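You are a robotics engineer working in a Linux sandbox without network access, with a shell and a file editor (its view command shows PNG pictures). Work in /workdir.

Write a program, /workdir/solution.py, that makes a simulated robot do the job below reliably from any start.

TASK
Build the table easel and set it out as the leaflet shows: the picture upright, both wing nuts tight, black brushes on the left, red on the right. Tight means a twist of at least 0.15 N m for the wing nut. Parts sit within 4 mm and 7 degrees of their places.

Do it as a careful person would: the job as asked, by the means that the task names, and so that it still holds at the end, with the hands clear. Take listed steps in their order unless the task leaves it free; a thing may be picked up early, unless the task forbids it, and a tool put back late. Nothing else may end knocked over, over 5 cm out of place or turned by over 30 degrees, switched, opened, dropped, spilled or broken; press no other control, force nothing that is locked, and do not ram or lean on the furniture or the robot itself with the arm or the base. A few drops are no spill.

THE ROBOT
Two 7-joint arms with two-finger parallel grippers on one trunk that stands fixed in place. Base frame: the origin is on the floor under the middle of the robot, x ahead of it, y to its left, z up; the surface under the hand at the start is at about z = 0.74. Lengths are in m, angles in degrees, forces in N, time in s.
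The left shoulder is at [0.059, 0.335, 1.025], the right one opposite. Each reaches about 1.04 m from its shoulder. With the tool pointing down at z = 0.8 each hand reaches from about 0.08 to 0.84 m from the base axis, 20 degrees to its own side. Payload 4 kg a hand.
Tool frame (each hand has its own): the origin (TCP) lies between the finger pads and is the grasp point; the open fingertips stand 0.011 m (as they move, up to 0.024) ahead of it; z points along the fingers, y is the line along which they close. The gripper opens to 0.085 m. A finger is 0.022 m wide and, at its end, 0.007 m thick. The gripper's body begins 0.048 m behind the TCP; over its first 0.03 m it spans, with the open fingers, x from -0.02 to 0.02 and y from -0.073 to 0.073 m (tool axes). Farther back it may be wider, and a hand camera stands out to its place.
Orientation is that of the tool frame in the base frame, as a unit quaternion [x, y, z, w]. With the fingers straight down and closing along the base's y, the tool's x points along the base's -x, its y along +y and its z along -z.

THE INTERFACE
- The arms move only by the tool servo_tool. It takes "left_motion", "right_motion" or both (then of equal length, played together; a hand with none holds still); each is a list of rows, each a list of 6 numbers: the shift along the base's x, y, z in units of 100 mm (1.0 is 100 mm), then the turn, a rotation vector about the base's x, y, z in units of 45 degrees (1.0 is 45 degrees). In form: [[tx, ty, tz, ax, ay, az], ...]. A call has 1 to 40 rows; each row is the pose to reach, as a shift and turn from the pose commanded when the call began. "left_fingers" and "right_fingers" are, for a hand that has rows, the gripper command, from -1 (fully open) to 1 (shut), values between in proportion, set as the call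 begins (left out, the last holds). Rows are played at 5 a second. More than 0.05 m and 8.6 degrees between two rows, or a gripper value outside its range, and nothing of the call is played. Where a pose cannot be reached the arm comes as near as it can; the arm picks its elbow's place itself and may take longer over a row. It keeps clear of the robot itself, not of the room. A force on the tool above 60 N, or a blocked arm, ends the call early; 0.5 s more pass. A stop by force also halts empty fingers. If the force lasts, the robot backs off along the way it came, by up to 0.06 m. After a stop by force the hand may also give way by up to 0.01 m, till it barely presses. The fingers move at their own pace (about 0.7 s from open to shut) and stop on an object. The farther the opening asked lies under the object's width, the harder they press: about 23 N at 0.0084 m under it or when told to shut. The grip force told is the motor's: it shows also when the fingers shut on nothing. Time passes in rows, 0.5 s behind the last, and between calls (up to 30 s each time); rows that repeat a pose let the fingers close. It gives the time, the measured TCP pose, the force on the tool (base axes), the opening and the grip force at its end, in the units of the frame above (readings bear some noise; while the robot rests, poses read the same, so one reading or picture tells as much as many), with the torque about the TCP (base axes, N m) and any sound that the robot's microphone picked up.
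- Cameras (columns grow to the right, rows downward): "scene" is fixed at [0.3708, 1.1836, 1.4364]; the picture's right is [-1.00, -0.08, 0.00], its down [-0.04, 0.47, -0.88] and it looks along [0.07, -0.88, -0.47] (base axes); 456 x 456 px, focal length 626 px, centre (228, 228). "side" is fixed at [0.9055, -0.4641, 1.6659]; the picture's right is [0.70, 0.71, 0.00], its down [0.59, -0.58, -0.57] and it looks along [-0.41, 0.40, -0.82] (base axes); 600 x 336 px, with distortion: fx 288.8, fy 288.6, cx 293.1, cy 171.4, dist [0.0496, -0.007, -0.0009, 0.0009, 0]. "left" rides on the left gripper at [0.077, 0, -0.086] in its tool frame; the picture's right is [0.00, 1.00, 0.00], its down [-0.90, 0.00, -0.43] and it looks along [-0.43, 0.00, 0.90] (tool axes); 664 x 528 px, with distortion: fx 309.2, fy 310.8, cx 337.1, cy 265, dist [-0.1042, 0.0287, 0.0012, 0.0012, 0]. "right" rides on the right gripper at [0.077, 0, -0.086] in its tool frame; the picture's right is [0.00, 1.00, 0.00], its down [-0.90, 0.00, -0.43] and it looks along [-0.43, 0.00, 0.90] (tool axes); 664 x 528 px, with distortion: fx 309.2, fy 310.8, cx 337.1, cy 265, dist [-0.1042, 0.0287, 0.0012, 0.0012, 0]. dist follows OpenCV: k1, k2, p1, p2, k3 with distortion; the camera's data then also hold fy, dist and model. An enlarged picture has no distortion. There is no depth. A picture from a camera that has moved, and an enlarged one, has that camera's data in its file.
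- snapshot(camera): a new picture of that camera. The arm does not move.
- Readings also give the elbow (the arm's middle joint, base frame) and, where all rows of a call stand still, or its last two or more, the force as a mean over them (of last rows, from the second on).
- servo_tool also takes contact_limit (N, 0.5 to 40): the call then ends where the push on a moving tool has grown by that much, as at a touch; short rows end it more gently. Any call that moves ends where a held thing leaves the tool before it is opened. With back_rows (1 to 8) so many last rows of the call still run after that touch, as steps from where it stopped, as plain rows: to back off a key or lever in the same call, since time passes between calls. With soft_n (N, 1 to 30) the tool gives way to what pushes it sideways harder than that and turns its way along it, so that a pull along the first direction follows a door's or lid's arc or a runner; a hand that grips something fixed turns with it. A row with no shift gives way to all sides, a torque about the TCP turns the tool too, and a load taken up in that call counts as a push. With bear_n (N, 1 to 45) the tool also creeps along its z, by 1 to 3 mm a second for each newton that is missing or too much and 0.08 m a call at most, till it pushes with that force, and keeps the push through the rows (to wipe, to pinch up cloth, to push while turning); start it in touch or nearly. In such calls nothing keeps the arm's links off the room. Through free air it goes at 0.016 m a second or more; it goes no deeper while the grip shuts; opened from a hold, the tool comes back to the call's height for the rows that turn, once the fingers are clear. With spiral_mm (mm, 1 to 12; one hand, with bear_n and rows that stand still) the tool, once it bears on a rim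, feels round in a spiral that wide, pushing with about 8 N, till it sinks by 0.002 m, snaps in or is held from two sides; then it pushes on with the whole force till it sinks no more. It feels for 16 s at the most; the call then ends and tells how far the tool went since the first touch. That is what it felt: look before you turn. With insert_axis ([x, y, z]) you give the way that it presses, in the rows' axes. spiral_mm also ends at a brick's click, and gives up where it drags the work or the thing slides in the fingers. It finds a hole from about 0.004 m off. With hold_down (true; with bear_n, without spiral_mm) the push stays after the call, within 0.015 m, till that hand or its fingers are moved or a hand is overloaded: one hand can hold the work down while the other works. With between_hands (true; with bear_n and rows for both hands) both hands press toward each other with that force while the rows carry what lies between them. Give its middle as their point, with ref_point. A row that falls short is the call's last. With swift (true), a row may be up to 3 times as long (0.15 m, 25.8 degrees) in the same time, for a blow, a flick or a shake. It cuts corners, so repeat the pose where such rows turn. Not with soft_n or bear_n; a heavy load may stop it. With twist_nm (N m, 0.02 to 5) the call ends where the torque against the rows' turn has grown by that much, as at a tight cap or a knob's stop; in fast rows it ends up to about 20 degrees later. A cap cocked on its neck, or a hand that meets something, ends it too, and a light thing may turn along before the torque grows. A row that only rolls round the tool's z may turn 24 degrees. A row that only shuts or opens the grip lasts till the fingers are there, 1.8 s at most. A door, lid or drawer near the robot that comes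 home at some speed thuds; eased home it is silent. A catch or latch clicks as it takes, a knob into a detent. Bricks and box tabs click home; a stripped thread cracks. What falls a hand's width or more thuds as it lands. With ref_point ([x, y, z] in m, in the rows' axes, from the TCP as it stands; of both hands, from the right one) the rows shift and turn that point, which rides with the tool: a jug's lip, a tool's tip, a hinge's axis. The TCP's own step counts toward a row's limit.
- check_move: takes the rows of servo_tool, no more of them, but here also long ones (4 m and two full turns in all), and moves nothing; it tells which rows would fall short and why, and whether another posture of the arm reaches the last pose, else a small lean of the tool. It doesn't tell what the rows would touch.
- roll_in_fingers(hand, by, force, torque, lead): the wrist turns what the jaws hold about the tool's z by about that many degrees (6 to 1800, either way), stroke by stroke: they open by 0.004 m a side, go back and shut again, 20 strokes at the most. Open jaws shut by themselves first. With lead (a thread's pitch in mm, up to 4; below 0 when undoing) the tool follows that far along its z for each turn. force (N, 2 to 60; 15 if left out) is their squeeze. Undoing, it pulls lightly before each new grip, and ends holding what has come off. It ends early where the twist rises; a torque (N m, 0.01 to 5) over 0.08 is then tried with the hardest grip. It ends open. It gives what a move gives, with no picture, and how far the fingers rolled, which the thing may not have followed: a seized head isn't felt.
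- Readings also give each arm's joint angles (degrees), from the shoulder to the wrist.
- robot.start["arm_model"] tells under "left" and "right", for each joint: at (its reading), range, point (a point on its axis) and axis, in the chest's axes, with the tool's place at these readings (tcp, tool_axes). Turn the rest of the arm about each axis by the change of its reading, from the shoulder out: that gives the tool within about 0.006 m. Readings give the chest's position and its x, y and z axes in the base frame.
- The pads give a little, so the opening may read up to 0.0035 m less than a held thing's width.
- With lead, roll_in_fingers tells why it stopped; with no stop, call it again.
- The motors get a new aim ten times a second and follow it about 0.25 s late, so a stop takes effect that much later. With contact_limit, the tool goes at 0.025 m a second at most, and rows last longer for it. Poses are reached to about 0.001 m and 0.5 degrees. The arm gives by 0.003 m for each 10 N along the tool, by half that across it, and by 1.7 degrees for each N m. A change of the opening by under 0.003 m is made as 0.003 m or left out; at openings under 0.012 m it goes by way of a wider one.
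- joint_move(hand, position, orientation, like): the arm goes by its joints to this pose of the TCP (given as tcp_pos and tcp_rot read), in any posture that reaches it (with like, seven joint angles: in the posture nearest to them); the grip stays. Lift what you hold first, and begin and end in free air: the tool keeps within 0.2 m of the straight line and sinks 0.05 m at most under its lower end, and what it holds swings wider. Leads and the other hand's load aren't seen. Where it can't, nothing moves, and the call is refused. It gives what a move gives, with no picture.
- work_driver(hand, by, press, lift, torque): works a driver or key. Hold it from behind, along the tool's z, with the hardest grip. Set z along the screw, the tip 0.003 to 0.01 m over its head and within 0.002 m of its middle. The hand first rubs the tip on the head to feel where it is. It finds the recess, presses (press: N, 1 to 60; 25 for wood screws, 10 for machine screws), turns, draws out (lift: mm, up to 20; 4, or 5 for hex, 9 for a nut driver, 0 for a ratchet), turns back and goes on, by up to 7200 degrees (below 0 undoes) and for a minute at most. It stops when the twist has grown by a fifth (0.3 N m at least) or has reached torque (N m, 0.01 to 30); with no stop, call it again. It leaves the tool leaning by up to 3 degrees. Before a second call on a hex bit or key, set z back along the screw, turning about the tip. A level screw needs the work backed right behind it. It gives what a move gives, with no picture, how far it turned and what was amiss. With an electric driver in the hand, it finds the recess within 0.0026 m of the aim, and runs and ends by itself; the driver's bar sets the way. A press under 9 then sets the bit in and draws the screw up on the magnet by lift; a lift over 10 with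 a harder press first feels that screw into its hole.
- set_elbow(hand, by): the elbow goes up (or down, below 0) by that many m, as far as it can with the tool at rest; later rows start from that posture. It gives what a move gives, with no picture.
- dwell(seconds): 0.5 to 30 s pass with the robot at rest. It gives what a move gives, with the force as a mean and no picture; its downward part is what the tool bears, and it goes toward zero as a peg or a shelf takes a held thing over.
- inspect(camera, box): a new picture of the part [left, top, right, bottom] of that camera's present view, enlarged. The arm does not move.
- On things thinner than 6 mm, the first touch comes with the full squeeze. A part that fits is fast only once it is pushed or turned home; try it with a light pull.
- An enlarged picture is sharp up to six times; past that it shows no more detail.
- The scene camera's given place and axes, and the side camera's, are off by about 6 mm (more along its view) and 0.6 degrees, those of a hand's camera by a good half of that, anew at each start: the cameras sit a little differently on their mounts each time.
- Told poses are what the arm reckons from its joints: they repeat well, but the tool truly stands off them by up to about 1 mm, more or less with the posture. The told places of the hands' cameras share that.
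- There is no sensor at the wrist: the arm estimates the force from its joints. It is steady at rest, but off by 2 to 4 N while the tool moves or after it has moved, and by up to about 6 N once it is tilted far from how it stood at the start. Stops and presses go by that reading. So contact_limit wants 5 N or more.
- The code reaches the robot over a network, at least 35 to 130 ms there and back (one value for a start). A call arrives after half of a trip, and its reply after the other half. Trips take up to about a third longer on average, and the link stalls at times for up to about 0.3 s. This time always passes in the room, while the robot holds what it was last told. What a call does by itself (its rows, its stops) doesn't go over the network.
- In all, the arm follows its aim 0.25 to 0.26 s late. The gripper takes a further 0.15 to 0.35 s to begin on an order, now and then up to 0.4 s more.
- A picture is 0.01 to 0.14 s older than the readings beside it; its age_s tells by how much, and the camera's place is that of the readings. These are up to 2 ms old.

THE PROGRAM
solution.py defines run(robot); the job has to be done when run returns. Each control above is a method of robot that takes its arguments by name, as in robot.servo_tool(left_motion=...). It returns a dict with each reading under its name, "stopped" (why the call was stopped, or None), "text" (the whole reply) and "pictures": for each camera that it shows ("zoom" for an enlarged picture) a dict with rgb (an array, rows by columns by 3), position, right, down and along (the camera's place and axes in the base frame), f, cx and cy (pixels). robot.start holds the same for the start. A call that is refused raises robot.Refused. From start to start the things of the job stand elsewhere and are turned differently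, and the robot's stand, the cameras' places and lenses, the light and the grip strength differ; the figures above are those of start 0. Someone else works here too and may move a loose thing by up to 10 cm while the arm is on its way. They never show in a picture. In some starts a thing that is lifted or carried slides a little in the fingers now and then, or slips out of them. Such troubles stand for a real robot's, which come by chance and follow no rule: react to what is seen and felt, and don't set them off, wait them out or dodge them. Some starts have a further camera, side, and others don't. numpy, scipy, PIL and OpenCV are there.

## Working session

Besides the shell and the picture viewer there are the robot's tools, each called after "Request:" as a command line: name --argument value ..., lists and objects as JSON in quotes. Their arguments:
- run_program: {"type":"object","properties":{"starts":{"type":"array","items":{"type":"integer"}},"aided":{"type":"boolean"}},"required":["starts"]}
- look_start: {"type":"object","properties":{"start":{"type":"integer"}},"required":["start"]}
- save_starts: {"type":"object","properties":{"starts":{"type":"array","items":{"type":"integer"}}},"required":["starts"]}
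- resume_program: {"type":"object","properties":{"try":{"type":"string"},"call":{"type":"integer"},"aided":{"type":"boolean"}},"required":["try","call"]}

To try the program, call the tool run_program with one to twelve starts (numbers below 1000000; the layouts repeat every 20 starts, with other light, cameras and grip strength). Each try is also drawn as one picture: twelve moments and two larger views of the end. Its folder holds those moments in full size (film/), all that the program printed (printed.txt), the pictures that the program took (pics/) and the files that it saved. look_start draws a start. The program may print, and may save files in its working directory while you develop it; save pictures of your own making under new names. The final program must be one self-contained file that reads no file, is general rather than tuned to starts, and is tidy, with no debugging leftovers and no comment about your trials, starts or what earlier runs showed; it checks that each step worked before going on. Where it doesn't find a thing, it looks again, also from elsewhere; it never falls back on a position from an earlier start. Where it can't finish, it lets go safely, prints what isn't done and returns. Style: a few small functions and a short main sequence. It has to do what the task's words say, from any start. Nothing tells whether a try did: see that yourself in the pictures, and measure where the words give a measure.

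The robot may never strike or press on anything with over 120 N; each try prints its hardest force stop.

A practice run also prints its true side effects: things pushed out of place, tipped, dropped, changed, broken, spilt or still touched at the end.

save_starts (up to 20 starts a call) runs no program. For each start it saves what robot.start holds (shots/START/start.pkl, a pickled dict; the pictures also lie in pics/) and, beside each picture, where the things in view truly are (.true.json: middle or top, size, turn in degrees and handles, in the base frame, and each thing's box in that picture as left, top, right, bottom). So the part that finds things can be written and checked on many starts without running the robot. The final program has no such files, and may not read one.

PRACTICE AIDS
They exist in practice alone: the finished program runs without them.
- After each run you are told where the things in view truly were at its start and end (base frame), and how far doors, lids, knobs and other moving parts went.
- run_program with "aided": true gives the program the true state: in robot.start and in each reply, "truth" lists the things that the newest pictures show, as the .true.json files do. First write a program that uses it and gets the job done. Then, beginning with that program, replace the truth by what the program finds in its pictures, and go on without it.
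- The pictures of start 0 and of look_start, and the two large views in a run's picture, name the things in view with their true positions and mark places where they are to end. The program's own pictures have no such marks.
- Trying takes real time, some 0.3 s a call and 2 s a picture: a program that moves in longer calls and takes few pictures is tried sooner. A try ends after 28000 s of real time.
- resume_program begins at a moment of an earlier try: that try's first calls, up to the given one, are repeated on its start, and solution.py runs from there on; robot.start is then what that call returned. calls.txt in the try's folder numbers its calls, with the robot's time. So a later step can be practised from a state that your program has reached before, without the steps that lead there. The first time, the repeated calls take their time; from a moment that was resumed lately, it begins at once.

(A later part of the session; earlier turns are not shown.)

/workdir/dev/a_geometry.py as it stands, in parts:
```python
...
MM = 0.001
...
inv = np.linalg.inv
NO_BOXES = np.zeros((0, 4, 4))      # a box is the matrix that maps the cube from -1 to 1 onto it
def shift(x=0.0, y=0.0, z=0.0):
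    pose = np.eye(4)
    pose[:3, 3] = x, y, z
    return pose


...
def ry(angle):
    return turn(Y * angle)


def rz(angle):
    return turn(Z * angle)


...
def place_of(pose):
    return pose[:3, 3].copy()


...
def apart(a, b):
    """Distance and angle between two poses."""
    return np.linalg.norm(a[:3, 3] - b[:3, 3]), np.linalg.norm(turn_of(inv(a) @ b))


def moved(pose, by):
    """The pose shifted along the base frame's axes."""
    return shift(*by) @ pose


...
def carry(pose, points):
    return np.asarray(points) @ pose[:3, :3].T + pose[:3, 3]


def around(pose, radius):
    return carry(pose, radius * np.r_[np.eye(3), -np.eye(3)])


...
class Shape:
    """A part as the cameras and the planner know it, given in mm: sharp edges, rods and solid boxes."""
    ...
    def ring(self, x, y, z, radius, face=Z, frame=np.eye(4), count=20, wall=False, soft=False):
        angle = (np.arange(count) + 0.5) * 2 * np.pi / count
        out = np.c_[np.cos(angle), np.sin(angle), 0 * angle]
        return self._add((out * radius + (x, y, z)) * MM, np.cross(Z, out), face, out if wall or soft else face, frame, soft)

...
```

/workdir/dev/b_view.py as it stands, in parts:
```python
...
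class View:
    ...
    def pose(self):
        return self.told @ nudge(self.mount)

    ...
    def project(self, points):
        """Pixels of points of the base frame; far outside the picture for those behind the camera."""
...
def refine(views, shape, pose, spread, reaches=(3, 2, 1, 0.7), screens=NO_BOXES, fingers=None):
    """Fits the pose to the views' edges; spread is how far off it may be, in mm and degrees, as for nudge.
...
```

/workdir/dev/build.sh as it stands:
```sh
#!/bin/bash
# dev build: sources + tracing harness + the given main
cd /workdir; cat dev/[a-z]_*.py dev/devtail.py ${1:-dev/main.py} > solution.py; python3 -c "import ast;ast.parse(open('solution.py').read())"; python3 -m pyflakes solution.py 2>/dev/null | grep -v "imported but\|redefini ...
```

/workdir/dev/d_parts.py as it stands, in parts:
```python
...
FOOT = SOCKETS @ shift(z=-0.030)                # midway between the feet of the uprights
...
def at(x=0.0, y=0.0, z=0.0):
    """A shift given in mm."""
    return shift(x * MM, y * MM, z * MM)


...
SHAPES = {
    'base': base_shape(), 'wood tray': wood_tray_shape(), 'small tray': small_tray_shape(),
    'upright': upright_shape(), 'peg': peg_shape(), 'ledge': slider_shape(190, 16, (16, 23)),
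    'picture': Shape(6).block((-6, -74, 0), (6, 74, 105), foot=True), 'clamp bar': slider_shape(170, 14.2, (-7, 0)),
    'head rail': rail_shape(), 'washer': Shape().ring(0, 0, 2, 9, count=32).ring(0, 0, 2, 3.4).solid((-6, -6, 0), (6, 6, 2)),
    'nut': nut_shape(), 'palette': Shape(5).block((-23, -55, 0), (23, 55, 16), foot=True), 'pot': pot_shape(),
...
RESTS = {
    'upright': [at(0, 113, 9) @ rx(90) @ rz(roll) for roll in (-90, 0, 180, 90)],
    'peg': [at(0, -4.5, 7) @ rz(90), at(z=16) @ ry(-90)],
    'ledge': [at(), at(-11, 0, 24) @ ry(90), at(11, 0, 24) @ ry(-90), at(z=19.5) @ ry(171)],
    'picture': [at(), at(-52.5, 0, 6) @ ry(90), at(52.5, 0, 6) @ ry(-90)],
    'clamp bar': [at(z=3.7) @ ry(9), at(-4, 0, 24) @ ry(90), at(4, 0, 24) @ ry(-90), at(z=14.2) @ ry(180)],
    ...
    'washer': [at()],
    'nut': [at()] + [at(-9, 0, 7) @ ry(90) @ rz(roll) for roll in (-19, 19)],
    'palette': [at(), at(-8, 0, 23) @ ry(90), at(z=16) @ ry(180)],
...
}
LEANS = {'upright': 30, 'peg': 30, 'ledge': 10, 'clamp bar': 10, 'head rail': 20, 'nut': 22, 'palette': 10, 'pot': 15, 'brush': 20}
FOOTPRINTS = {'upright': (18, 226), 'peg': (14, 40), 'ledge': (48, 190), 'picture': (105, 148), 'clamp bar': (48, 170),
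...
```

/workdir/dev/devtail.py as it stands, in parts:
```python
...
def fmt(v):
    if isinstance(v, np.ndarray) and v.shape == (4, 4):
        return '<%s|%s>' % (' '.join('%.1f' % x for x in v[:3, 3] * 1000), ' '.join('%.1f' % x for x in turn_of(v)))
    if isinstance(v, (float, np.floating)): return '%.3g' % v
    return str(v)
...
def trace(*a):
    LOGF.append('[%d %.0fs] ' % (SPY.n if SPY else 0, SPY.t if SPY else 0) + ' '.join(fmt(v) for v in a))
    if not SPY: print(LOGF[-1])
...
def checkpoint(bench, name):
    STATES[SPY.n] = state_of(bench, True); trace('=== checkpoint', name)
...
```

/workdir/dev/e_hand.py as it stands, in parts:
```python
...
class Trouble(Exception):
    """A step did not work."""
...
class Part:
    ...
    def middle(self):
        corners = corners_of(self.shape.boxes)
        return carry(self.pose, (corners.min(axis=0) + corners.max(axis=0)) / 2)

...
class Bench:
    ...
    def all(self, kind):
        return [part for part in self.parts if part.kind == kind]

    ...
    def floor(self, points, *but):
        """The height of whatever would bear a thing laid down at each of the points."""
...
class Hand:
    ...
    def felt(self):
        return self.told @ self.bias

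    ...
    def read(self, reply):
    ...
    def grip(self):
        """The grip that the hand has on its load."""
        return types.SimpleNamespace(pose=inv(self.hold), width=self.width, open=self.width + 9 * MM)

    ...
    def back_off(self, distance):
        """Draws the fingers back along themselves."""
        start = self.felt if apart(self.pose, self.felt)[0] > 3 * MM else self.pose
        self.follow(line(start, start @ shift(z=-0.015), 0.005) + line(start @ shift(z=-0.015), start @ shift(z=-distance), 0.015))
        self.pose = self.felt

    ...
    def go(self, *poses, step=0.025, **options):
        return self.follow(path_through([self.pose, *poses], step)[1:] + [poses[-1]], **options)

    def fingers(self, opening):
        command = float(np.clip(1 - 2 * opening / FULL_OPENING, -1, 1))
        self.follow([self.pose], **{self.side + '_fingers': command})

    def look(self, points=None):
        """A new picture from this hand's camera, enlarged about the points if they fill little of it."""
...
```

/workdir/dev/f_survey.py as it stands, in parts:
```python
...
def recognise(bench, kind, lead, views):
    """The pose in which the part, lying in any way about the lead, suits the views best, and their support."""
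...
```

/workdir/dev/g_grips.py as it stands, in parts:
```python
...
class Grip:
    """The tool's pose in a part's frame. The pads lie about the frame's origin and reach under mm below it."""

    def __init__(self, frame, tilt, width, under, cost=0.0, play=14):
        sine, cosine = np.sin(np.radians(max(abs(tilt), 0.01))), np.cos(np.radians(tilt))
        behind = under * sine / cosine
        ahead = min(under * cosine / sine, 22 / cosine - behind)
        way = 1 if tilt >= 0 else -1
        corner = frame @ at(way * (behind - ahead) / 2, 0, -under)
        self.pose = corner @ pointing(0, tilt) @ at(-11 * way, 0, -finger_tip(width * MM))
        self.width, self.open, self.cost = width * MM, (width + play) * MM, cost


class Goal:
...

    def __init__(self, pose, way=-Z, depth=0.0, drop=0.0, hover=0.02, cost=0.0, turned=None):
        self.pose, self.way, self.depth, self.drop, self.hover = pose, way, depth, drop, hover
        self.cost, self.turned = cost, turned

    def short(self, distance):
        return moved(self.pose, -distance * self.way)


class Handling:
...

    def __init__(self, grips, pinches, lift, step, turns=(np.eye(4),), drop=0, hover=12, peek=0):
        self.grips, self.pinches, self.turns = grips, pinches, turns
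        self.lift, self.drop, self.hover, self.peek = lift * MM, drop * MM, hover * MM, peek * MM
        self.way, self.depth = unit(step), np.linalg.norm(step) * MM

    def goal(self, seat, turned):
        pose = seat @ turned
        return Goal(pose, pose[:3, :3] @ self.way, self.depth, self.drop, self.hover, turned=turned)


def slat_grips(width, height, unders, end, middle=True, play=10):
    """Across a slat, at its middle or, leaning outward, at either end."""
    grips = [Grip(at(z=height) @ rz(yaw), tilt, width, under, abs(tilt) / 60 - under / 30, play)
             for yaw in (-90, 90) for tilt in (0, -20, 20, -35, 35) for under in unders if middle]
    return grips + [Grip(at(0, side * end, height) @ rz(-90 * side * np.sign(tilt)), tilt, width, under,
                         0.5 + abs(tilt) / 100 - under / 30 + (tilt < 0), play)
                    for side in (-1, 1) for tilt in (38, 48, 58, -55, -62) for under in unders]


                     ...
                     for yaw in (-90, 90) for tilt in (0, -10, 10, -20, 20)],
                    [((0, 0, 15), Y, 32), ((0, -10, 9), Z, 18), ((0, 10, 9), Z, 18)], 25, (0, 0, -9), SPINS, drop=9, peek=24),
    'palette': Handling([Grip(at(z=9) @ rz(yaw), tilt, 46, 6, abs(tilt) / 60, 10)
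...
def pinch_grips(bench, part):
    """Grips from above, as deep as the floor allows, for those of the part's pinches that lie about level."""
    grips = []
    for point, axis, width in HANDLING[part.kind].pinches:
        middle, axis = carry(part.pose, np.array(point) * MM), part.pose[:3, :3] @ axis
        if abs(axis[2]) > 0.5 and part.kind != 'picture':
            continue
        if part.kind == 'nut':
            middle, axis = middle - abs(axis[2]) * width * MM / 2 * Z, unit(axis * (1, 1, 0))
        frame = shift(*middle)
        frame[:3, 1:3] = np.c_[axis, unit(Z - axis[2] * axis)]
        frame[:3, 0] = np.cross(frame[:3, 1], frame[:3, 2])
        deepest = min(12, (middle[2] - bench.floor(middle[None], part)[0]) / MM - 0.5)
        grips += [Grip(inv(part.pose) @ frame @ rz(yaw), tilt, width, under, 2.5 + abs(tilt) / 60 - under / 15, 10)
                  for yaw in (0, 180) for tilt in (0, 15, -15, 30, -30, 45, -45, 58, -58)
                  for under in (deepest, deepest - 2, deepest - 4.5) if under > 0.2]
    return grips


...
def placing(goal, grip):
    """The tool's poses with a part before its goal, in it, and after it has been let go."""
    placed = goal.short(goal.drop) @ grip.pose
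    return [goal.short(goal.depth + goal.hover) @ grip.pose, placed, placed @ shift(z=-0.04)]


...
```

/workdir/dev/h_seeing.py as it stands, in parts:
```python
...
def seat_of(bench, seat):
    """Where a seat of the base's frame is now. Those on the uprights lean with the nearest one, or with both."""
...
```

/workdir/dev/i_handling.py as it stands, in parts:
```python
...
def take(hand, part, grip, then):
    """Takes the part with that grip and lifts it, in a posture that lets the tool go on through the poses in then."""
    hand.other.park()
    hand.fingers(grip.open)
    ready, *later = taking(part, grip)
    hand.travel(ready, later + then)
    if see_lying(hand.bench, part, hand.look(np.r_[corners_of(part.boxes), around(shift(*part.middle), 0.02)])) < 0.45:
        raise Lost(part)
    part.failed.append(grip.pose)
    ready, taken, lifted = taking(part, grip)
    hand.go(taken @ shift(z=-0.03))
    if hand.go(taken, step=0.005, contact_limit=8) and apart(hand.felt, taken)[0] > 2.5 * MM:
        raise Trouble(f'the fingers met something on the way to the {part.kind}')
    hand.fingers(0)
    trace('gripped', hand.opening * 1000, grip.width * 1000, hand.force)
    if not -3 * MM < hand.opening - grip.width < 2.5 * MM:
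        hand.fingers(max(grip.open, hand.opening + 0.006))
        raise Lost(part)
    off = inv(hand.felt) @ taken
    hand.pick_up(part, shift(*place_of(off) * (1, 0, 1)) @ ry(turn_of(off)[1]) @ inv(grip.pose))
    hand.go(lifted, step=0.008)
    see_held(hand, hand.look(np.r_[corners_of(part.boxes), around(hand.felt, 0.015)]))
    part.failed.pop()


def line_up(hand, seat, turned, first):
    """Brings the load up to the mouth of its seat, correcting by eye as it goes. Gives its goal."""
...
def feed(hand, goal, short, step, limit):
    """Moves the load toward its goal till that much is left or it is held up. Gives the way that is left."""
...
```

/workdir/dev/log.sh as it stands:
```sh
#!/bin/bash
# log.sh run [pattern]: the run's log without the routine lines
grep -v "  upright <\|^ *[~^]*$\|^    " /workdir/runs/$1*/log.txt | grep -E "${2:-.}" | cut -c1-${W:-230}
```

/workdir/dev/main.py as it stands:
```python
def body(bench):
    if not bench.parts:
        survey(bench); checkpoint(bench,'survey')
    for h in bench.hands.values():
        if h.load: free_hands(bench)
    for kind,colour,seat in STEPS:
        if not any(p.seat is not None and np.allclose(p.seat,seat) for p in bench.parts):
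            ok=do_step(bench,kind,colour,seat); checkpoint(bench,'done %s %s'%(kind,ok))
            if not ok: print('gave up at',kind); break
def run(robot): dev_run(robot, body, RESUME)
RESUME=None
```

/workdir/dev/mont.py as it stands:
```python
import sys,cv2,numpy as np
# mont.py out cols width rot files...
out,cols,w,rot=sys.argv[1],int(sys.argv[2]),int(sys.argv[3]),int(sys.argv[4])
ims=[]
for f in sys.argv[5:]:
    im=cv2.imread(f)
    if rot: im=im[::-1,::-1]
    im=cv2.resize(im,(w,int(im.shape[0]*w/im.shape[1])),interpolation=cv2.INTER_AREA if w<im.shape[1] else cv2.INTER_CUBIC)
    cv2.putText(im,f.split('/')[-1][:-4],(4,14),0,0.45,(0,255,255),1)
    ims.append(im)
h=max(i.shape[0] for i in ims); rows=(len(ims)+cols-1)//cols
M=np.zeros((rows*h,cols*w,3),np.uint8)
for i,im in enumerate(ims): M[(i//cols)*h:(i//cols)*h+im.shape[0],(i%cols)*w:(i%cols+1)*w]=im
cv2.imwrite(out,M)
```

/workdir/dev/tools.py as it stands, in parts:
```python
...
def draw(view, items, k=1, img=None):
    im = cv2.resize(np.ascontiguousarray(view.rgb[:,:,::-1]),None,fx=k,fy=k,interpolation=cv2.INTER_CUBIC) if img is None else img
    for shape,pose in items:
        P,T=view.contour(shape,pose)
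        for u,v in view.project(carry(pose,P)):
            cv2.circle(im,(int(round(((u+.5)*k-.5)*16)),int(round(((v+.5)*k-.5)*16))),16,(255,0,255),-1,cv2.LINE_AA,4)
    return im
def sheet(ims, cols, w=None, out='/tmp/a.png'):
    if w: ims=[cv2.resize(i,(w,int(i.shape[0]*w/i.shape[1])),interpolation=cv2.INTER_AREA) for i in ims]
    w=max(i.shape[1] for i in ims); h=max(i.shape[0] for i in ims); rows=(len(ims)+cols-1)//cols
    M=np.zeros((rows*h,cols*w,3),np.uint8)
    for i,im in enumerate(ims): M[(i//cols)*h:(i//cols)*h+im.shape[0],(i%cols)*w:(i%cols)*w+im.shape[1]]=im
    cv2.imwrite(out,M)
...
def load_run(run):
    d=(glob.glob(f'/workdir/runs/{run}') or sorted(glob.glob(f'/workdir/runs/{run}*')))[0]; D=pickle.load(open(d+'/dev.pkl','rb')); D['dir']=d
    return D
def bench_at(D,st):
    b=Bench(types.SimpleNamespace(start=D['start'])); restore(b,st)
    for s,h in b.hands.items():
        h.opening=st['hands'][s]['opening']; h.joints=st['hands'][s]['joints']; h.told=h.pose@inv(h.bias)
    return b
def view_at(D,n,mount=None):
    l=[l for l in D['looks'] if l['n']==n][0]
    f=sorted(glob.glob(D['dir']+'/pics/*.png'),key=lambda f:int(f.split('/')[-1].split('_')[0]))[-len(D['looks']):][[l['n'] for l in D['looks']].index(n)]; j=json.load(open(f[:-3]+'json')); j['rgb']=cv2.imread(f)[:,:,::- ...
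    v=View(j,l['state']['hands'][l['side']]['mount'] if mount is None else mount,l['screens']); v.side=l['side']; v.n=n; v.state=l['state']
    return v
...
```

```bash
cd /workdir; python3 - <<'E'
def sub(f,a,b,c=1):
    s=open(f).read(); assert a in s,(f,a); open(f,'w').write(s.replace(a,b) if c==0 else s.replace(a,b,c))
sub('dev/g_grips.py','''    def __init__(self, pose, way=-Z, depth=0.0, drop=0.0, hover=0.02, cost=0.0, turned=None):
        self.pose, self.way, self.depth, self.drop, self.hover = pose, way, depth, drop, hover
        self.cost, self.turned = cost, turned''','''    def __init__(self, pose, way=-Z, depth=0.0, drop=0.0, hover=0.02, cost=0.0, turned=None, twist=0):
        self.pose, self.way, self.depth, self.drop, self.hover = pose, way, depth, drop, hover
        self.cost, self.turned, self.twist = cost, turned, twist''')
sub('dev/g_grips.py',"drop=0, hover=12, peek=0):\n        self.grips, self.pinches, self.turns = grips, pinches, turns","drop=0, hover=12, peek=0, twist=0):\n        self.grips, self.pinches, self.turns, self.twist = grips, pinches, turns, twist")
sub('dev/g_grips.py',"self.hover, turned=turned)","self.hover, turned=turned, twist=self.twist)")
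sub('dev/g_grips.py',"SPINS, drop=9, peek=24)","SPINS, drop=9, peek=24, twist=120)")
sub('dev/g_grips.py','''    placed = goal.short(goal.drop) @ grip.pose
    return [goal.short(goal.depth + goal.hover) @ grip.pose, placed, placed @ shift(z=-0.04)]''','''    placed = [goal.short(goal.drop) @ rz(-angle) @ grip.pose for angle in range(0, goal.twist + 1, 30)]
    return [goal.short(goal.depth + goal.hover) @ grip.pose, *placed, placed[-1] @ shift(z=-0.04)]''')
E
cp dev/main.py dev/main_full.py
cat > dev/x1.py <<'E'
def screw_on(hand, seat, turned):
    goal = line_up(hand, seat, turned, True)
    checkpoint(hand.bench,'lined up')
    def state(tag):
        trace(tag, inv(goal.pose) @ hand.load.pose, hand.force @ goal.pose[:3,:3], hand.torque @ goal.pose[:3,:3]*10, hand.opening*1000)
    state('free')
    left=feed(hand, goal, 0, 0.7 * MM, 5); state('touch')
    hand.look(around(hand.load.pose,0.02)); checkpoint(hand.bench,'touch')
    for a in range(15,121,15):
        hand.go(goal.short(left-1.0*MM-a/360*MM) @ rz(-a) @ inv(hand.hold), twist_nm=0.3); state('turn %d'%a)
    hand.look(around(hand.load.pose,0.02)); checkpoint(hand.bench,'turned')
    for up in (1,2,3,0):
        hand.go(goal.short(left+up*MM) @ rz(-120) @ inv(hand.hold), step=0.001); state('pull %d'%up)
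    p=hand.load; hand.load=None; hand.fingers(0.04); hand.look(around(p.pose,0.02)); checkpoint(hand.bench,'open')
    hand.back_off(0.03); hand.look(around(p.pose,0.02))
    raise SystemError('end')
E
cat dev/main_full.py >> dev/x1.py; echo "RESUME=('023_start5',406)" >> dev/x1.py; dev/build.sh dev/x1.py
```

```text
(no output)
```

Request:
resume_program --try "023_start5" --call 406

```text
start 5: the program ran to its end; ended at 782 s after 46 calls; force stops 0; side effects: none; picture: runs/024_start5/film.png
truly, at the start (base frame, m): easel base middle [0.461, -0.004, 0.77], turned -91.0 degrees; easel upright middle [0.563, 0.368, 0.859], turned -87.0 degrees; ledge peg middle [0.384, -0.215, 0.761], turned -90.0 degrees; steel washer middle [0.38, -0.315, 0.756], turned -90.0 degrees; blue water pot middle [0.628, -0.307, 0.761], turned 36.0 degrees; easel upright middle [0.569, 0.248, 0.859], turned -87.0 degrees; ledge peg middle [0.384, -0.265, 0.761], turned -90.0 degrees; steel washer middle [0.38, -0.365, 0.756], turned -90.0 degrees; blue water pot middle [0.477, -0.543, 0.761], turned 23.0 degrees; easel ledge middle [0.458, 0.302, 0.757], turned -87.0 degrees; painted landscape block middle [0.513, 0.305, 0.798], turned -87.0 degrees; easel clamp bar middle [0.733, 0.119, 0.747], turned 57.0 degrees; easel head rail middle [0.33, 0.295, 0.758], turned -87.0 degrees; four well china palette middle [0.441, -0.29, 0.754], turned -90.0 degrees; black mop paintbrush middle [0.558, -0.215, 0.83], turned -90.0 degrees; black mop paintbrush middle [0.558, -0.315, 0.83], turned -90.0 degrees
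truly, at the end (base frame, m): easel base middle [0.465, -0.004, 0.77], turned -90.0 degrees; easel upright middle [0.539, -0.065, 0.875], turned -90.0 degrees; ledge peg middle [0.523, 0.055, 0.815], turned -100.0 degrees; steel washer middle [0.562, -0.066, 0.976], turned -89.0 degrees; blue water pot middle [0.628, -0.307, 0.761], turned 36.0 degrees; easel upright middle [0.54, 0.055, 0.875], turned -90.0 degrees; ledge peg middle [0.522, -0.065, 0.815], turned -90.0 degrees; steel washer middle [0.562, 0.054, 0.976], turned -112.0 degrees; blue water pot middle [0.477, -0.543, 0.761], turned 23.0 degrees; easel ledge middle [0.524, -0.004, 0.833], turned -90.0 degrees; painted landscape block middle [0.528, -0.003, 0.891], turned -90.0 degrees; easel clamp bar middle [0.548, -0.006, 0.944], turned -90.0 degrees; easel head rail middle [0.561, -0.006, 0.97], turned -90.0 degrees; four well china palette middle [0.441, -0.29, 0.754], turned -90.0 degrees; black mop paintbrush middle [0.558, -0.215, 0.83], turned -90.0 degrees; black mop paintbrush middle [0.558, -0.315, 0.83], turned -90.0 degrees
gave up at nut
[452 782s] real 76.6 cpu 25.1
```

```bash
cd /workdir; dev/log.sh 024 | cut -c1-170 | uniq -f2 | head -50; python3 dev/mont.py /tmp/a.png 4 320 0 $(ls runs/024_start5/pics/*.png | tail -8)
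```

```text
[406 705s] plan nut inf 0
[406 705s] plan nut 10.7 64 right <-23.8 3.3 11.5|-87.6 43.9 -37.8> <339.8 -104.5 747.0|-77.2 55.1 55.1>
[409 714s]   group nut 1 inf <0.7 -0.7 -0.1|0.2 1.1 0.8> 0.779
[412 718s] gripped 13.9 18 [ 1.3  1.1 -0.4]
[413 719s] TROUBLE nut the nut is not where it was
[422 728s]   rectangle <330.0 -278.0 740.0|0.0 0.0 0.0> 0.687
[422 728s]   rectangle <272.0 -214.0 740.0|0.0 0.0 0.0> 0.255
[422 728s]   rectangle <414.0 -118.0 740.0|0.0 0.0 0.0> 0.141
[422 728s]   rectangle <352.0 -266.0 740.0|0.0 0.0 45.0> 0.133
[427 737s] recognise nut <330.0 -278.0 740.0|0.0 0.0 0.0> <336.2 -286.1 753.8|-92.3 68.0 100.7> 0.828 0.292 [0.46 0.47 0.58 0.39 0.83 0.41 0.8  0.81 0.82]
[427 737s] plan nut inf 0
[427 737s] plan nut 8.22 89 right <-17.9 5.0 22.4|157.4 -22.8 71.6> <399.8 24.5 757.8|0.0 0.0 30.0>
[434 757s]   group nut 1 inf <-1.8 0.5 -0.1|0.1 0.6 1.1> 0.725
[437 762s] gripped 0 32 [ 3.8  3.9 -0.8]
[438 763s] TROUBLE nut the nut is not where it was
[447 774s]   rectangle <354.0 -320.0 740.0|0.0 0.0 0.0> 0.588
[447 774s]   rectangle <710.0 -418.0 740.0|0.0 0.0 0.0> 0.536
[447 774s]   rectangle <706.0 -358.0 740.0|0.0 0.0 0.0> 0.503
[447 774s]   rectangle <708.0 -384.0 740.0|0.0 0.0 0.0> 0.386
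[452 782s] recognise nut <354.0 -320.0 740.0|0.0 0.0 0.0> <349.9 -312.1 756.6|62.8 107.9 -34.6> 0.768 0.14 [0.47 0.53 0.44 0.5  0.49 0.77 0.66 0.64 0.31]
[452 782s] plan nut inf 0
[452 782s] TROUBLE nut no grip on the nut is within reach
[452 782s] plan nut inf 0
[452 782s] TROUBLE nut no grip on the nut is within reach
[452 782s] plan nut inf 0
[452 782s] TROUBLE nut no grip on the nut is within reach
[452 782s] plan nut inf 0
[452 782s] TROUBLE nut no grip on the nut is within reach
[452 782s] plan nut inf 0
[452 782s] TROUBLE nut no grip on the nut is within reach
[452 782s] === checkpoint done nut False
[452 782s] real 76.6 cpu 25.1
```

```bash
cd /workdir; python3 - <<'E'
exec(open('/workdir/dev/tools.py').read())
D=load_run('024'); print([l['n'] for l in D['looks']])
E
python3 dev/show.py 024 4 320 all 409 425p 427p 434 450p 452p
```

```text
[409, 417, 418, 420, 422, 425, 427, 434, 442, 443, 445, 447, 450, 452]
```

View /tmp/a.png

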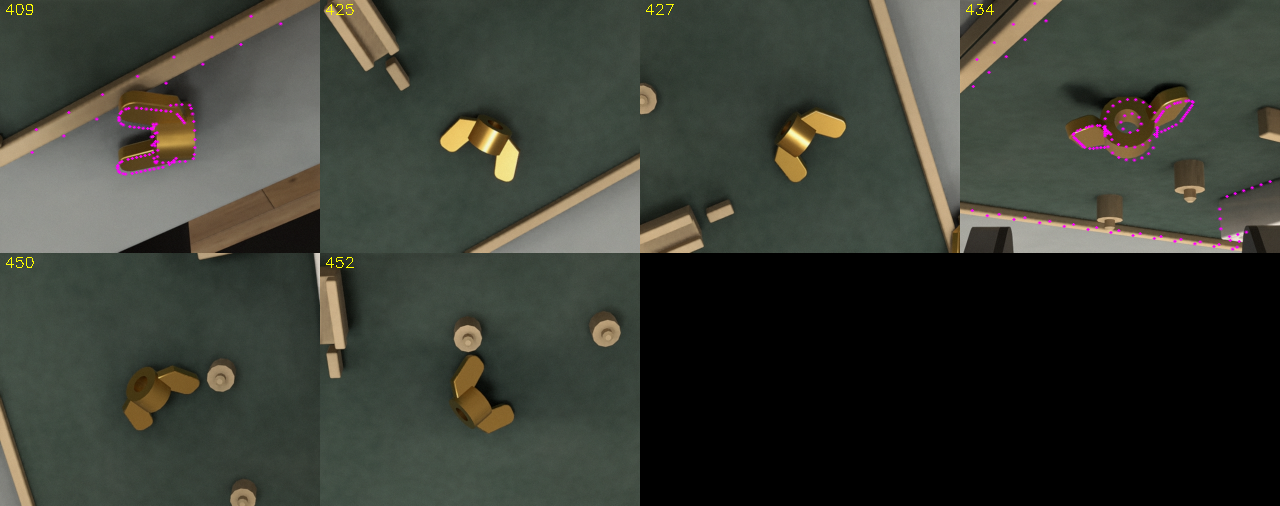

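```bash
cd /workdir; cat > /tmp/t.py <<'E'
exec(open('/workdir/dev/tools.py').read())
RESTS['nut'].append(at(-8,0,10.6)@ry(120))
ims=[]
for run,ns,lead in (('023_start5',(404,406),(274,-212)),('024',(425,427),(330,-278)),('024',(450,452),(354,-320))):
    D=load_run(run); vs=[view_at(D,n) for n in ns]; b=bench_at(D,vs[0].state); b.parts=[p for p in b.parts if p.kind!='nut']
    pose,s=recognise(b,'nut',at(*lead,740),vs)
    pose,s=refine(vs,SHAPES['nut'],pose,(3,3,3,10,10,10),(1.5,1,.7,.5,.5))
    pts=carry(pose,SHAPES['nut'].edges[:,0]); print('  pitch %.1f roll %.1f lowest %.1f'%(np.degrees(np.arcsin(pose[2,2])),np.degrees(np.arcsin(pose[2,1])),pts[:,2].min()*1000),fmt(pose),s)
    for v in vs:
        c=v.project(carry(pose,.009*Z)[None])[0]; r=22*MM*v.focal[0]/np.linalg.norm(place_of(pose)-place_of(v.pose)); size=400; k=size/(2*r)
        im=draw(v,[(SHAPES['nut'],pose)],k); ims.append(cv2.getRectSubPix(im,(size,size),tuple(map(float,c*k))))
sheet(ims[::2]+ims[1::2],3)
E
python3 /tmp/t.py
```

```text
[0 0s] recognise nut <274.0 -212.0 740.0|0.0 0.0 0.0> <267.9 -220.7 747.1|-56.2 64.3 29.1> 0.92 0.326 [0.46 0.46 0.38 0.92 0.85 0.91 0.54 0.4  0.73 0.68 0.63 0.49]
  pitch 6.7 roll -22.7 lowest 740.5 <268.1 -220.7 747.3|-55.8 63.5 30.1> 0.91
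[0 0s] recognise nut <330.0 -278.0 740.0|0.0 0.0 0.0> <336.2 -286.1 753.8|-92.3 68.0 100.7> 0.828 0.292 [0.46 0.47 0.58 0.39 0.83 0.41 0.8  0.81 0.82 0.81 0.81 0.55]
  pitch -3.5 roll 16.0 lowest 746.4 <336.1 -286.1 753.7|-92.0 67.8 100.8> 0.828125
[0 0s] recognise nut <354.0 -320.0 740.0|0.0 0.0 0.0> <350.4 -312.1 757.6|64.5 111.1 -35.1> 0.879 0.147 [0.47 0.53 0.44 0.5  0.49 0.77 0.66 0.64 0.31 0.86 0.85 0.88]
  pitch -34.5 roll -0.9 lowest 745.6 <350.4 -312.2 757.7|64.5 111.0 -35.0> 0.8789473684210526
```

View /tmp/a.png

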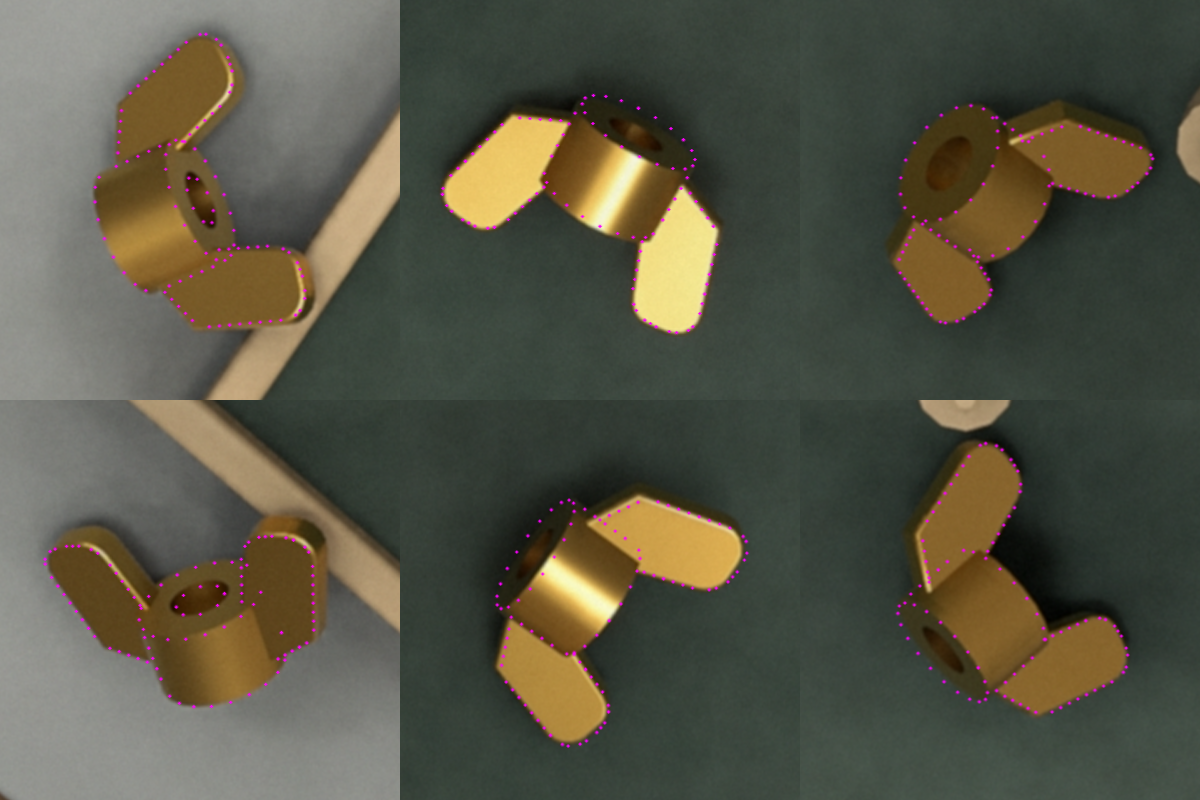

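```bash
cd /workdir; cat > dev/sub.py <<'E'
def sub(f,a,b,c=1):
    f='/workdir/dev/'+f; s=open(f).read(); assert a in s,(f,a); open(f,'w').write(s.replace(a,b) if c==0 else s.replace(a,b,c))
def between(f,a,b,new):
    f='/workdir/dev/'+f; s=open(f).read(); i=s.index(a); j=s.index(b,i) if b else len(s); open(f,'w').write(s[:i]+new+s[j:])
E
python3 - <<'E'
exec(open('/workdir/dev/sub.py').read())
sub('d_parts.py',"for roll in (-19, 19)],","for roll in (-19, 19)] + [at(-7, 0, 11.4) @ ry(124)],")
sub('d_parts.py',"'nut': 22,","'nut': 28,")
sub('g_grips.py',"under, cost=0.0, play=14):","under, cost=0.0, play=14, grounded=False):")
sub('g_grips.py',"(width + play) * MM, cost\n","(width + play) * MM, cost\n        self.grounded = grounded        # whether the fingertips go down to the floor\n")
between('g_grips.py',"        deepest = min(12","    return grips\n\n\ndef crowding","""        height = (middle[2] - bench.floor(middle[None], part)[0]) / MM - 0.5
        tilts = (0, 15, 30) if part.kind == 'nut' else (0, 15, 30, 45, 58)
        grips += [Grip(inv(part.pose) @ frame @ rz(yaw), tilt, width, under, 2.5 + (tilt / 55) ** 2 - under / 15, 10, under == height)
                  for yaw in (0, 180) for tilt in {*tilts, *np.negative(tilts)}
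                  for under in min(12, height) - np.array([0, 2, 4.5]) if under == height or under > 2.5]
""")
between('i_handling.py',"    hand.go(taken @ shift(z=-0.03))","    hand.fingers(0)\n    trace('gripped'","""    hand.go(taken @ shift(z=-0.03))
    near = moved(taken, 3 * MM * grip.grounded * Z)
    if hand.go(near, step=0.005, contact_limit=8) and apart(hand.felt, near)[0] > 2.5 * MM:
        raise Trouble(f'the fingers met something on the way to the {part.kind}')
    if grip.grounded:
        hand.go(moved(taken, -5 * MM * Z), step=0.7 * MM, contact_limit=6)
        trace('floor', (place_of(hand.felt) - place_of(taken)) * 1000, hand.force)
        taken = moved(taken, (hand.felt[2, 3] - taken[2, 3] + 0.5 * MM) * Z)
        hand.go(taken)
""")
E
dev/build.sh dev/x1.py
```

```text
(no output)
```

Request:
resume_program --try "023_start5" --call 406

```text
start 5: the program ran to its end; ended at 907 s after 122 calls; force stops 0; side effects: none; picture: runs/025_start5/film.png
truly, at the start (base frame, m): easel base middle [0.461, -0.004, 0.77], turned -91.0 degrees; easel upright middle [0.563, 0.368, 0.859], turned -87.0 degrees; ledge peg middle [0.384, -0.215, 0.761], turned -90.0 degrees; steel washer middle [0.38, -0.315, 0.756], turned -90.0 degrees; blue water pot middle [0.628, -0.307, 0.761], turned 36.0 degrees; easel upright middle [0.569, 0.248, 0.859], turned -87.0 degrees; ledge peg middle [0.384, -0.265, 0.761], turned -90.0 degrees; steel washer middle [0.38, -0.365, 0.756], turned -90.0 degrees; blue water pot middle [0.477, -0.543, 0.761], turned 23.0 degrees; easel ledge middle [0.458, 0.302, 0.757], turned -87.0 degrees; painted landscape block middle [0.513, 0.305, 0.798], turned -87.0 degrees; easel clamp bar middle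 [0.733, 0.119, 0.747], turned 57.0 degrees; easel head rail middle [0.33, 0.295, 0.758], turned -87.0 degrees; four well china palette middle [0.441, -0.29, 0.754], turned -90.0 degrees; black mop paintbrush middle [0.558, -0.215, 0.83], turned -90.0 degrees; black mop paintbrush middle [0.558, -0.315, 0.83], turned -90.0 degrees
truly, at the end (base frame, m): easel base middle [0.465, -0.004, 0.77], turned -90.0 degrees; easel upright middle [0.539, -0.065, 0.875], turned -90.0 degrees; steel washer middle [0.562, -0.065, 0.976], turned -90.0 degrees; blue water pot middle [0.628, -0.307, 0.761], turned 36.0 degrees; easel upright middle [0.54, 0.055, 0.875], turned -90.0 degrees; steel washer middle [0.562, 0.055, 0.976], turned -112.0 degrees; blue water pot middle [0.477, -0.543, 0.761], turned 23.0 degrees; easel ledge middle [0.524, -0.004, 0.833], turned -90.0 degrees; painted landscape block middle [0.528, -0.002, 0.891], turned -90.0 degrees; easel clamp bar middle [0.548, -0.005, 0.944], turned -90.0 degrees; easel head rail middle [0.561, -0.005, 0.97], turned -90.0 degrees; four well china palette middle [0.441, -0.29, 0.754], turned -90.0 degrees; black mop paintbrush middle [0.558, -0.215, 0.83], turned -90.0 degrees; black mop paintbrush middle [0.558, -0.315, 0.83], turned -90.0 degrees; red sable paintbrush middle [0.558, -0.265, 0.826], turned -90.0 degrees; red sable paintbrush middle [0.558, -0.365, 0.826], turned -90.0 degrees
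[528 907s] EXC 2064, in screw_on < 1851, in put_in < 1936, in fit < 1968, in do_step < 2072, in body < 2043, in dev_run SystemError: end
[528 907s] real 256 cpu 30.2
```

```bash
cd /workdir; dev/log.sh 025 | grep -v "rectangle\|group base\|group upr" | cut -c1-170 | uniq -f2 | head -70; python3 - <<'E'
exec(open('/workdir/dev/tools.py').read())
D=load_run('025'); print([l['n'] for l in D['looks']])
E
```

```text
[406 705s] plan nut inf 0
[406 705s] plan nut 11 26 right <-20.6 0.9 11.3|-87.6 43.9 -37.8> <339.8 -104.5 747.0|-77.2 55.1 55.1>
[409 711s]   group nut 1 inf <0.7 -0.5 -0.1|0.3 1.2 0.9> 0.86
[412 716s]   * servo_tool stopped in row 7 (right hand): TOUCH
[412 716s] floor [-0.02 -0.05 -0.59] [ 2.1 -0.4  0.9]
[414 719s] gripped 12.9 18 [ 2.9 -0.6  1.8]
[415 720s] TROUBLE nut the nut is not where it was
[429 738s] recognise nut <330.0 -278.0 740.0|0.0 0.0 0.0> <336.1 -286.2 753.6|-91.8 68.8 101.7> 0.865 0.296 [0.47 0.46 0.53 0.69 0.37 0.52 0.85 0.86 0.86 0.85 0.86 0.61]
[429 738s] plan nut inf 0
[429 738s] plan nut 8.85 101 left <-18.8 5.7 16.7|18.0 115.4 -9.6> <354.8 -215.5 746.1|0.0 0.0 -30.0>
[433 757s]   group nut 1 inf <-1.1 -0.8 -0.0|0.1 -0.1 0.3> 0.907
[436 763s]   * servo_tool stopped in row 13 (left hand): TOUCH
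[436 763s] floor [-0.13  0.07 -1.43] [ 0.3 -0.1  2.2]
[438 766s] gripped 31.3 32 [-1.6 -0.2  3.6]
[440 767s] held nut <0.3 0.0 0.2|0.4 -0.6 -0.7> 0.932
[442 774s] held nut <0.3 0.2 0.2|0.3 -0.2 -0.4> 0.854
[443 776s] feed -0.388 None [-0.72  0.81  2.44] <0.0 -0.4 -0.4|-0.1 -0.1 -0.0>
[445 779s] === checkpoint set down nut
[445 779s] plan nut inf 0
[445 779s] plan nut 7.02 26 right <-0.0 -0.0 26.2|-180.0 0.0 0.0> <339.8 -95.5 740.0|0.0 0.0 0.0>
[455 803s]   group nut 1 inf <-0.3 0.8 0.0|0.2 -0.0 6.6> 0.912
[458 808s] gripped 32 32 [2.9 1.  0. ]
[460 809s] held nut <0.0 -0.0 -0.1|-0.2 -0.0 0.2> 0.892
[462 812s] held nut <0.0 0.0 -0.1|-0.2 0.1 0.2> 0.922
[463 815s] feed 0.664 None [ 2.1  0.1 -0.9] <0.3 -0.2 0.7|-0.0 -0.2 0.3>
[465 818s] === checkpoint set down nut
[465 818s] plan nut inf 0
[465 818s] plan nut 6.04 13 right <-0.0 0.0 26.2|-180.0 0.0 0.0> <339.8 -50.5 740.0|0.0 0.0 0.0>
[468 822s]   group nut 1 inf <0.0 0.3 0.0|-0.0 -0.2 0.2> 0.902
[471 826s] gripped 32 32 [1.2 0.5 1.3]
[473 828s] held nut <-0.2 0.0 -0.3|0.0 0.1 -0.1> 0.902
[475 831s] held nut <-0.2 -0.0 -0.3|0.1 0.0 -0.2> 0.902
[476 834s] feed -0.0357 None [2.1 0.9 0.9] <-0.6 0.1 -0.0|0.1 -0.0 0.0>
[478 836s] === checkpoint set down nut
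[478 836s] plan nut inf 0
[478 836s] plan nut 6.02 6 right <-0.0 0.0 26.2|-180.0 0.0 0.0> <399.8 -20.5 757.8|0.0 0.0 0.0>
[481 840s]   group nut 1 inf <-0.4 0.4 0.0|0.0 -0.1 0.1> 0.902
[484 844s] gripped 32 32 [1.4 0.8 0.9]
[486 846s] held nut <-0.1 -0.0 -0.2|0.1 0.0 -0.1> 0.922
[488 849s] held nut <-0.1 0.0 -0.2|0.0 0.1 -0.0> 0.863
[489 852s] feed 2.51 None [1.2 0.  3. ] <0.5 0.6 2.5|-0.1 0.2 -0.0>
[491 855s] === checkpoint set down nut
[491 855s] plan nut 3.15 26 left <0.0 -3.8 28.3|-122.0 -122.0 -10.7> <0.0 0.0 0.0|0.0 0.0 -60.0>
[495 866s]   group nut 1 inf <-0.2 -1.7 0.1|-0.0 0.1 -0.0> 0.833
[498 871s] gripped 14.3 14 [-0.5  0.6  2.1]
[500 872s] held nut <-0.3 -0.1 -0.3|-0.0 -0.1 -0.0> 0.762 <0.1 -0.1 -1.5|-0.0 -0.1 -0.0> 0.857
[501 876s] === checkpoint hover nut
[502 876s] held nut <-0.6 -0.1 -0.6|-0.0 -0.2 -0.0> 0.762 <-0.1 -0.1 -1.2|-0.0 -0.8 -0.0> 0.81
[504 879s]   stud <-0.7 0.3 0.0|-0.0 -0.0 -0.0> 0.953
[504 879s] off <-2.6 -25.3 28.5|-0.5 -0.1 0.7>
[506 882s] held nut <-0.4 -0.0 -0.4|-0.0 0.3 -0.0> 0.833 <0.1 -0.0 -1.4|0.0 0.1 0.0> 0.905
[506 882s] off <0.4 0.2 16.3|0.6 -0.1 0.2>
[508 883s] held nut <-0.4 -0.1 -0.4|0.0 0.2 0.0> 0.81 <-0.0 -0.0 -1.2|-0.0 0.6 -0.0> 0.881
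[508 883s] off <-0.5 0.1 12.3|-0.0 0.1 0.2>
[508 883s] === checkpoint lined up
[508 883s] free <-0.5 0.1 12.3|-0.0 0.1 0.2> [-0.44 -0.57  1.38] [ 1.5  -0.82 -1.01] 14.3
[509 888s]   * servo_tool stopped in row 20 (left hand): TOUCH
[509 888s] feed 2.93 stop [-0.34 -0.57  2.11] <0.2 -0.6 2.9|-0.0 0.1 0.2>
[510 890s] feed 2.88 None [-0.5  -1.03  6.2 ] <0.1 -0.2 2.9|0.1 -0.0 0.2>
[510 890s] touch <0.1 -0.2 2.9|0.1 -0.0 0.2> [-0.5  -1.03  6.2 ] [ 0.56  1.19 -0.84] 14.3
[511 890s] === checkpoint touch
[512 891s] turn 15 <0.3 -0.0 3.4|0.4 -0.4 -15.0> [-0.75 -1.24  8.08] [3.16 0.52 0.24] 14.3
[513 892s] turn 30 <-0.3 0.4 3.1|0.1 -0.3 -30.4> [-0.89 -2.1   7.59] [ 3.11 -0.61 -0.79] 14.3
[514 894s] turn 45 <-0.4 0.4 3.1|0.2 -0.3 -45.1> [-0.15 -2.62  7.58] [3.75 0.76 0.76] 14.3
[515 895s] turn 60 <-0.3 0.7 3.0|0.2 -0.1 -60.1> [ 0.16 -1.06  7.19] [ 0.56 -0.23  0.12] 14.3
[516 896s] turn 75 <-0.7 0.4 3.0|0.3 -0.1 -75.3> [ 0.06 -2.25  7.47] [2.82 0.33 0.79] 14.3
[517 897s] turn 90 <-0.3 0.7 2.9|0.4 -0.0 -90.1> [ 1.06 -1.3   7.55] [ 1.47  1.79 -0.12] 14.3
[518 898s] turn 105 <-0.8 0.9 2.9|0.5 -0.1 -105.3> [ 0.13 -2.15  6.47] [ 2.04  0.15 -0.46] 14.3
[519 899s] turn 120 <-0.1 1.3 3.1|0.4 0.0 -120.0> [ 0.49 -1.28  7.8 ] [1.95 0.81 0.37] 14.3
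[520 899s] === checkpoint turned
[409, 419, 420, 422, 424, 427, 429, 433, 440, 442, 455, 460, 462, 468, 473, 475, 481, 486, 488, 495, 500, 502, 504, 506, 508, 511, 520, 526, 528]
```

```bash
cd /workdir; dev/log.sh 025 | tail -9 | cut -c1-170;  python3 dev/show.py 025 4 320 nut:0:24 440 455 500 508 511 520 526 528
```

```text
[519 899s] turn 120 <-0.1 1.3 3.1|0.4 0.0 -120.0> [ 0.49 -1.28  7.8 ] [1.95 0.81 0.37] 14.3
[520 899s] === checkpoint turned
[521 901s] pull 1 <0.4 0.7 2.8|0.3 0.2 -120.0> [-0.59 -2.42  3.99] [3.36 0.28 0.73] 14.3
[522 902s] pull 2 <0.1 0.8 2.7|0.3 0.2 -120.0> [-0.32 -2.37  2.69] [ 3.48 -0.12  0.67] 14.3
[523 903s] pull 3 <0.1 0.7 2.7|0.2 0.2 -120.0> [-0.14 -2.28  0.99] [ 3.63 -0.07  0.6 ] 14.3
[524 904s] pull 0 <0.2 0.4 2.7|0.3 0.3 -120.0> [-0.5  -2.26  5.05] [3.76 0.37 0.9 ] 14.3
[526 906s] === checkpoint open
[528 907s] EXC 2064, in screw_on < 1851, in put_in < 1936, in fit < 1968, in do_step < 2072, in body < 2043, in dev_run SystemError: end
[528 907s] real 256 cpu 30.2
```

View /tmp/a.png

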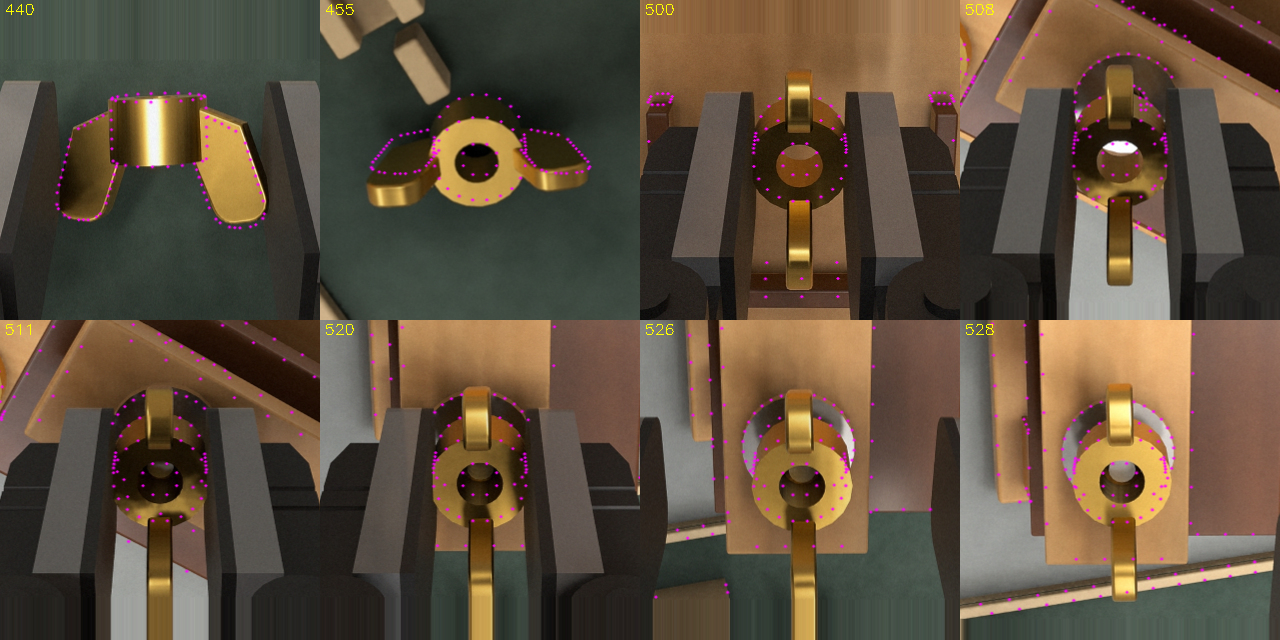

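```bash
cd /workdir; cat > /tmp/t.py <<'E'
exec(open('/workdir/dev/tools.py').read())
D=load_run('025'); vs=[view_at(D,n) for n in (526,528)]; b=bench_at(D,vs[0].state); p=b.all('nut')[0]
seat=seat_of(b,FOOT@at(0,60,217)); print(fmt(inv(seat)@p.pose))
w=[w for w in b.all('washer') if w.seat[1,3]>0][0]; r=b.all('head rail')[0]
print('washer',fmt(inv(seat)@refine(vs,w.shape,w.pose,(1,1,2,.1,.1,.1),screens=p.boxes)[0]))
print('rail',fmt(inv(seat)@refine(vs,r.shape,r.pose,(1,1,2,.1,.1,1),screens=p.boxes)[0]))
sh=Shape().ring(0,0,9,6.9,count=40).ring(0,0,9,2.95,count=20)
for dz in (0,3,6):
  for s in (sh,p.shape):
    q,su=refine(vs,s,p.pose@at(z=dz),(1,1,4,.1,.1,3),screens=NO_BOXES); print(dz,fmt(inv(seat)@q),su)
for n in (500,508,511,520):
    v=view_at(D,n); b=bench_at(D,v.state); p=b.all('nut')[0]
    print(n,[(fmt(inv(p.pose)@q),round(su,2)) for q,su in [refine([v],sh,p.pose@at(z=dz),(.5,.5,4,.1,.1,3),(1.5,1,.5)) for dz in (0,3)]])
E
python3 /tmp/t.py
```

```text
<0.5 0.0 2.7|-0.6 -0.2 180.0>
washer <0.7 -1.2 1.3|-0.0 -0.0 0.4>
rail <1.0 -60.4 -10.6|0.2 0.0 -0.1>
0 <0.1 -1.5 8.2|-0.6 -0.2 180.0> 0.9833333333333333
0 <0.1 -1.7 8.6|-0.6 -0.2 180.0> 0.8333333333333334
3 <0.1 -1.5 8.2|-0.6 -0.2 180.0> 0.9833333333333333
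3 <0.1 -1.7 8.6|-0.6 -0.2 180.0> 0.8333333333333334
6 <0.1 -1.5 8.2|-0.6 -0.2 180.0> 0.9833333333333333
6 <0.1 -1.7 8.7|-0.6 -0.2 180.0> 0.8333333333333334
500 [('<-0.1 0.1 2.5|-0.0 -0.0 -0.0>', np.float64(0.88)), ('<-0.1 0.2 2.7|-0.0 -0.0 -0.0>', np.float64(0.9))]
508 [('<-0.0 0.2 1.4|-0.0 -0.0 -0.0>', np.float64(0.88)), ('<-0.0 0.1 1.9|0.0 -0.0 -0.0>', np.float64(0.72))]
511 [('<0.0 0.2 1.5|-0.0 -0.0 -0.0>', np.float64(0.97)), ('<0.0 0.2 1.7|-0.0 -0.0 -0.0>', np.float64(0.95))]
520 [('<-0.0 0.1 2.0|-0.0 -0.0 -0.0>', np.float64(0.92)), ('<-0.0 0.2 2.1|-0.0 -0.0 -0.0>', np.float64(0.92))]
```

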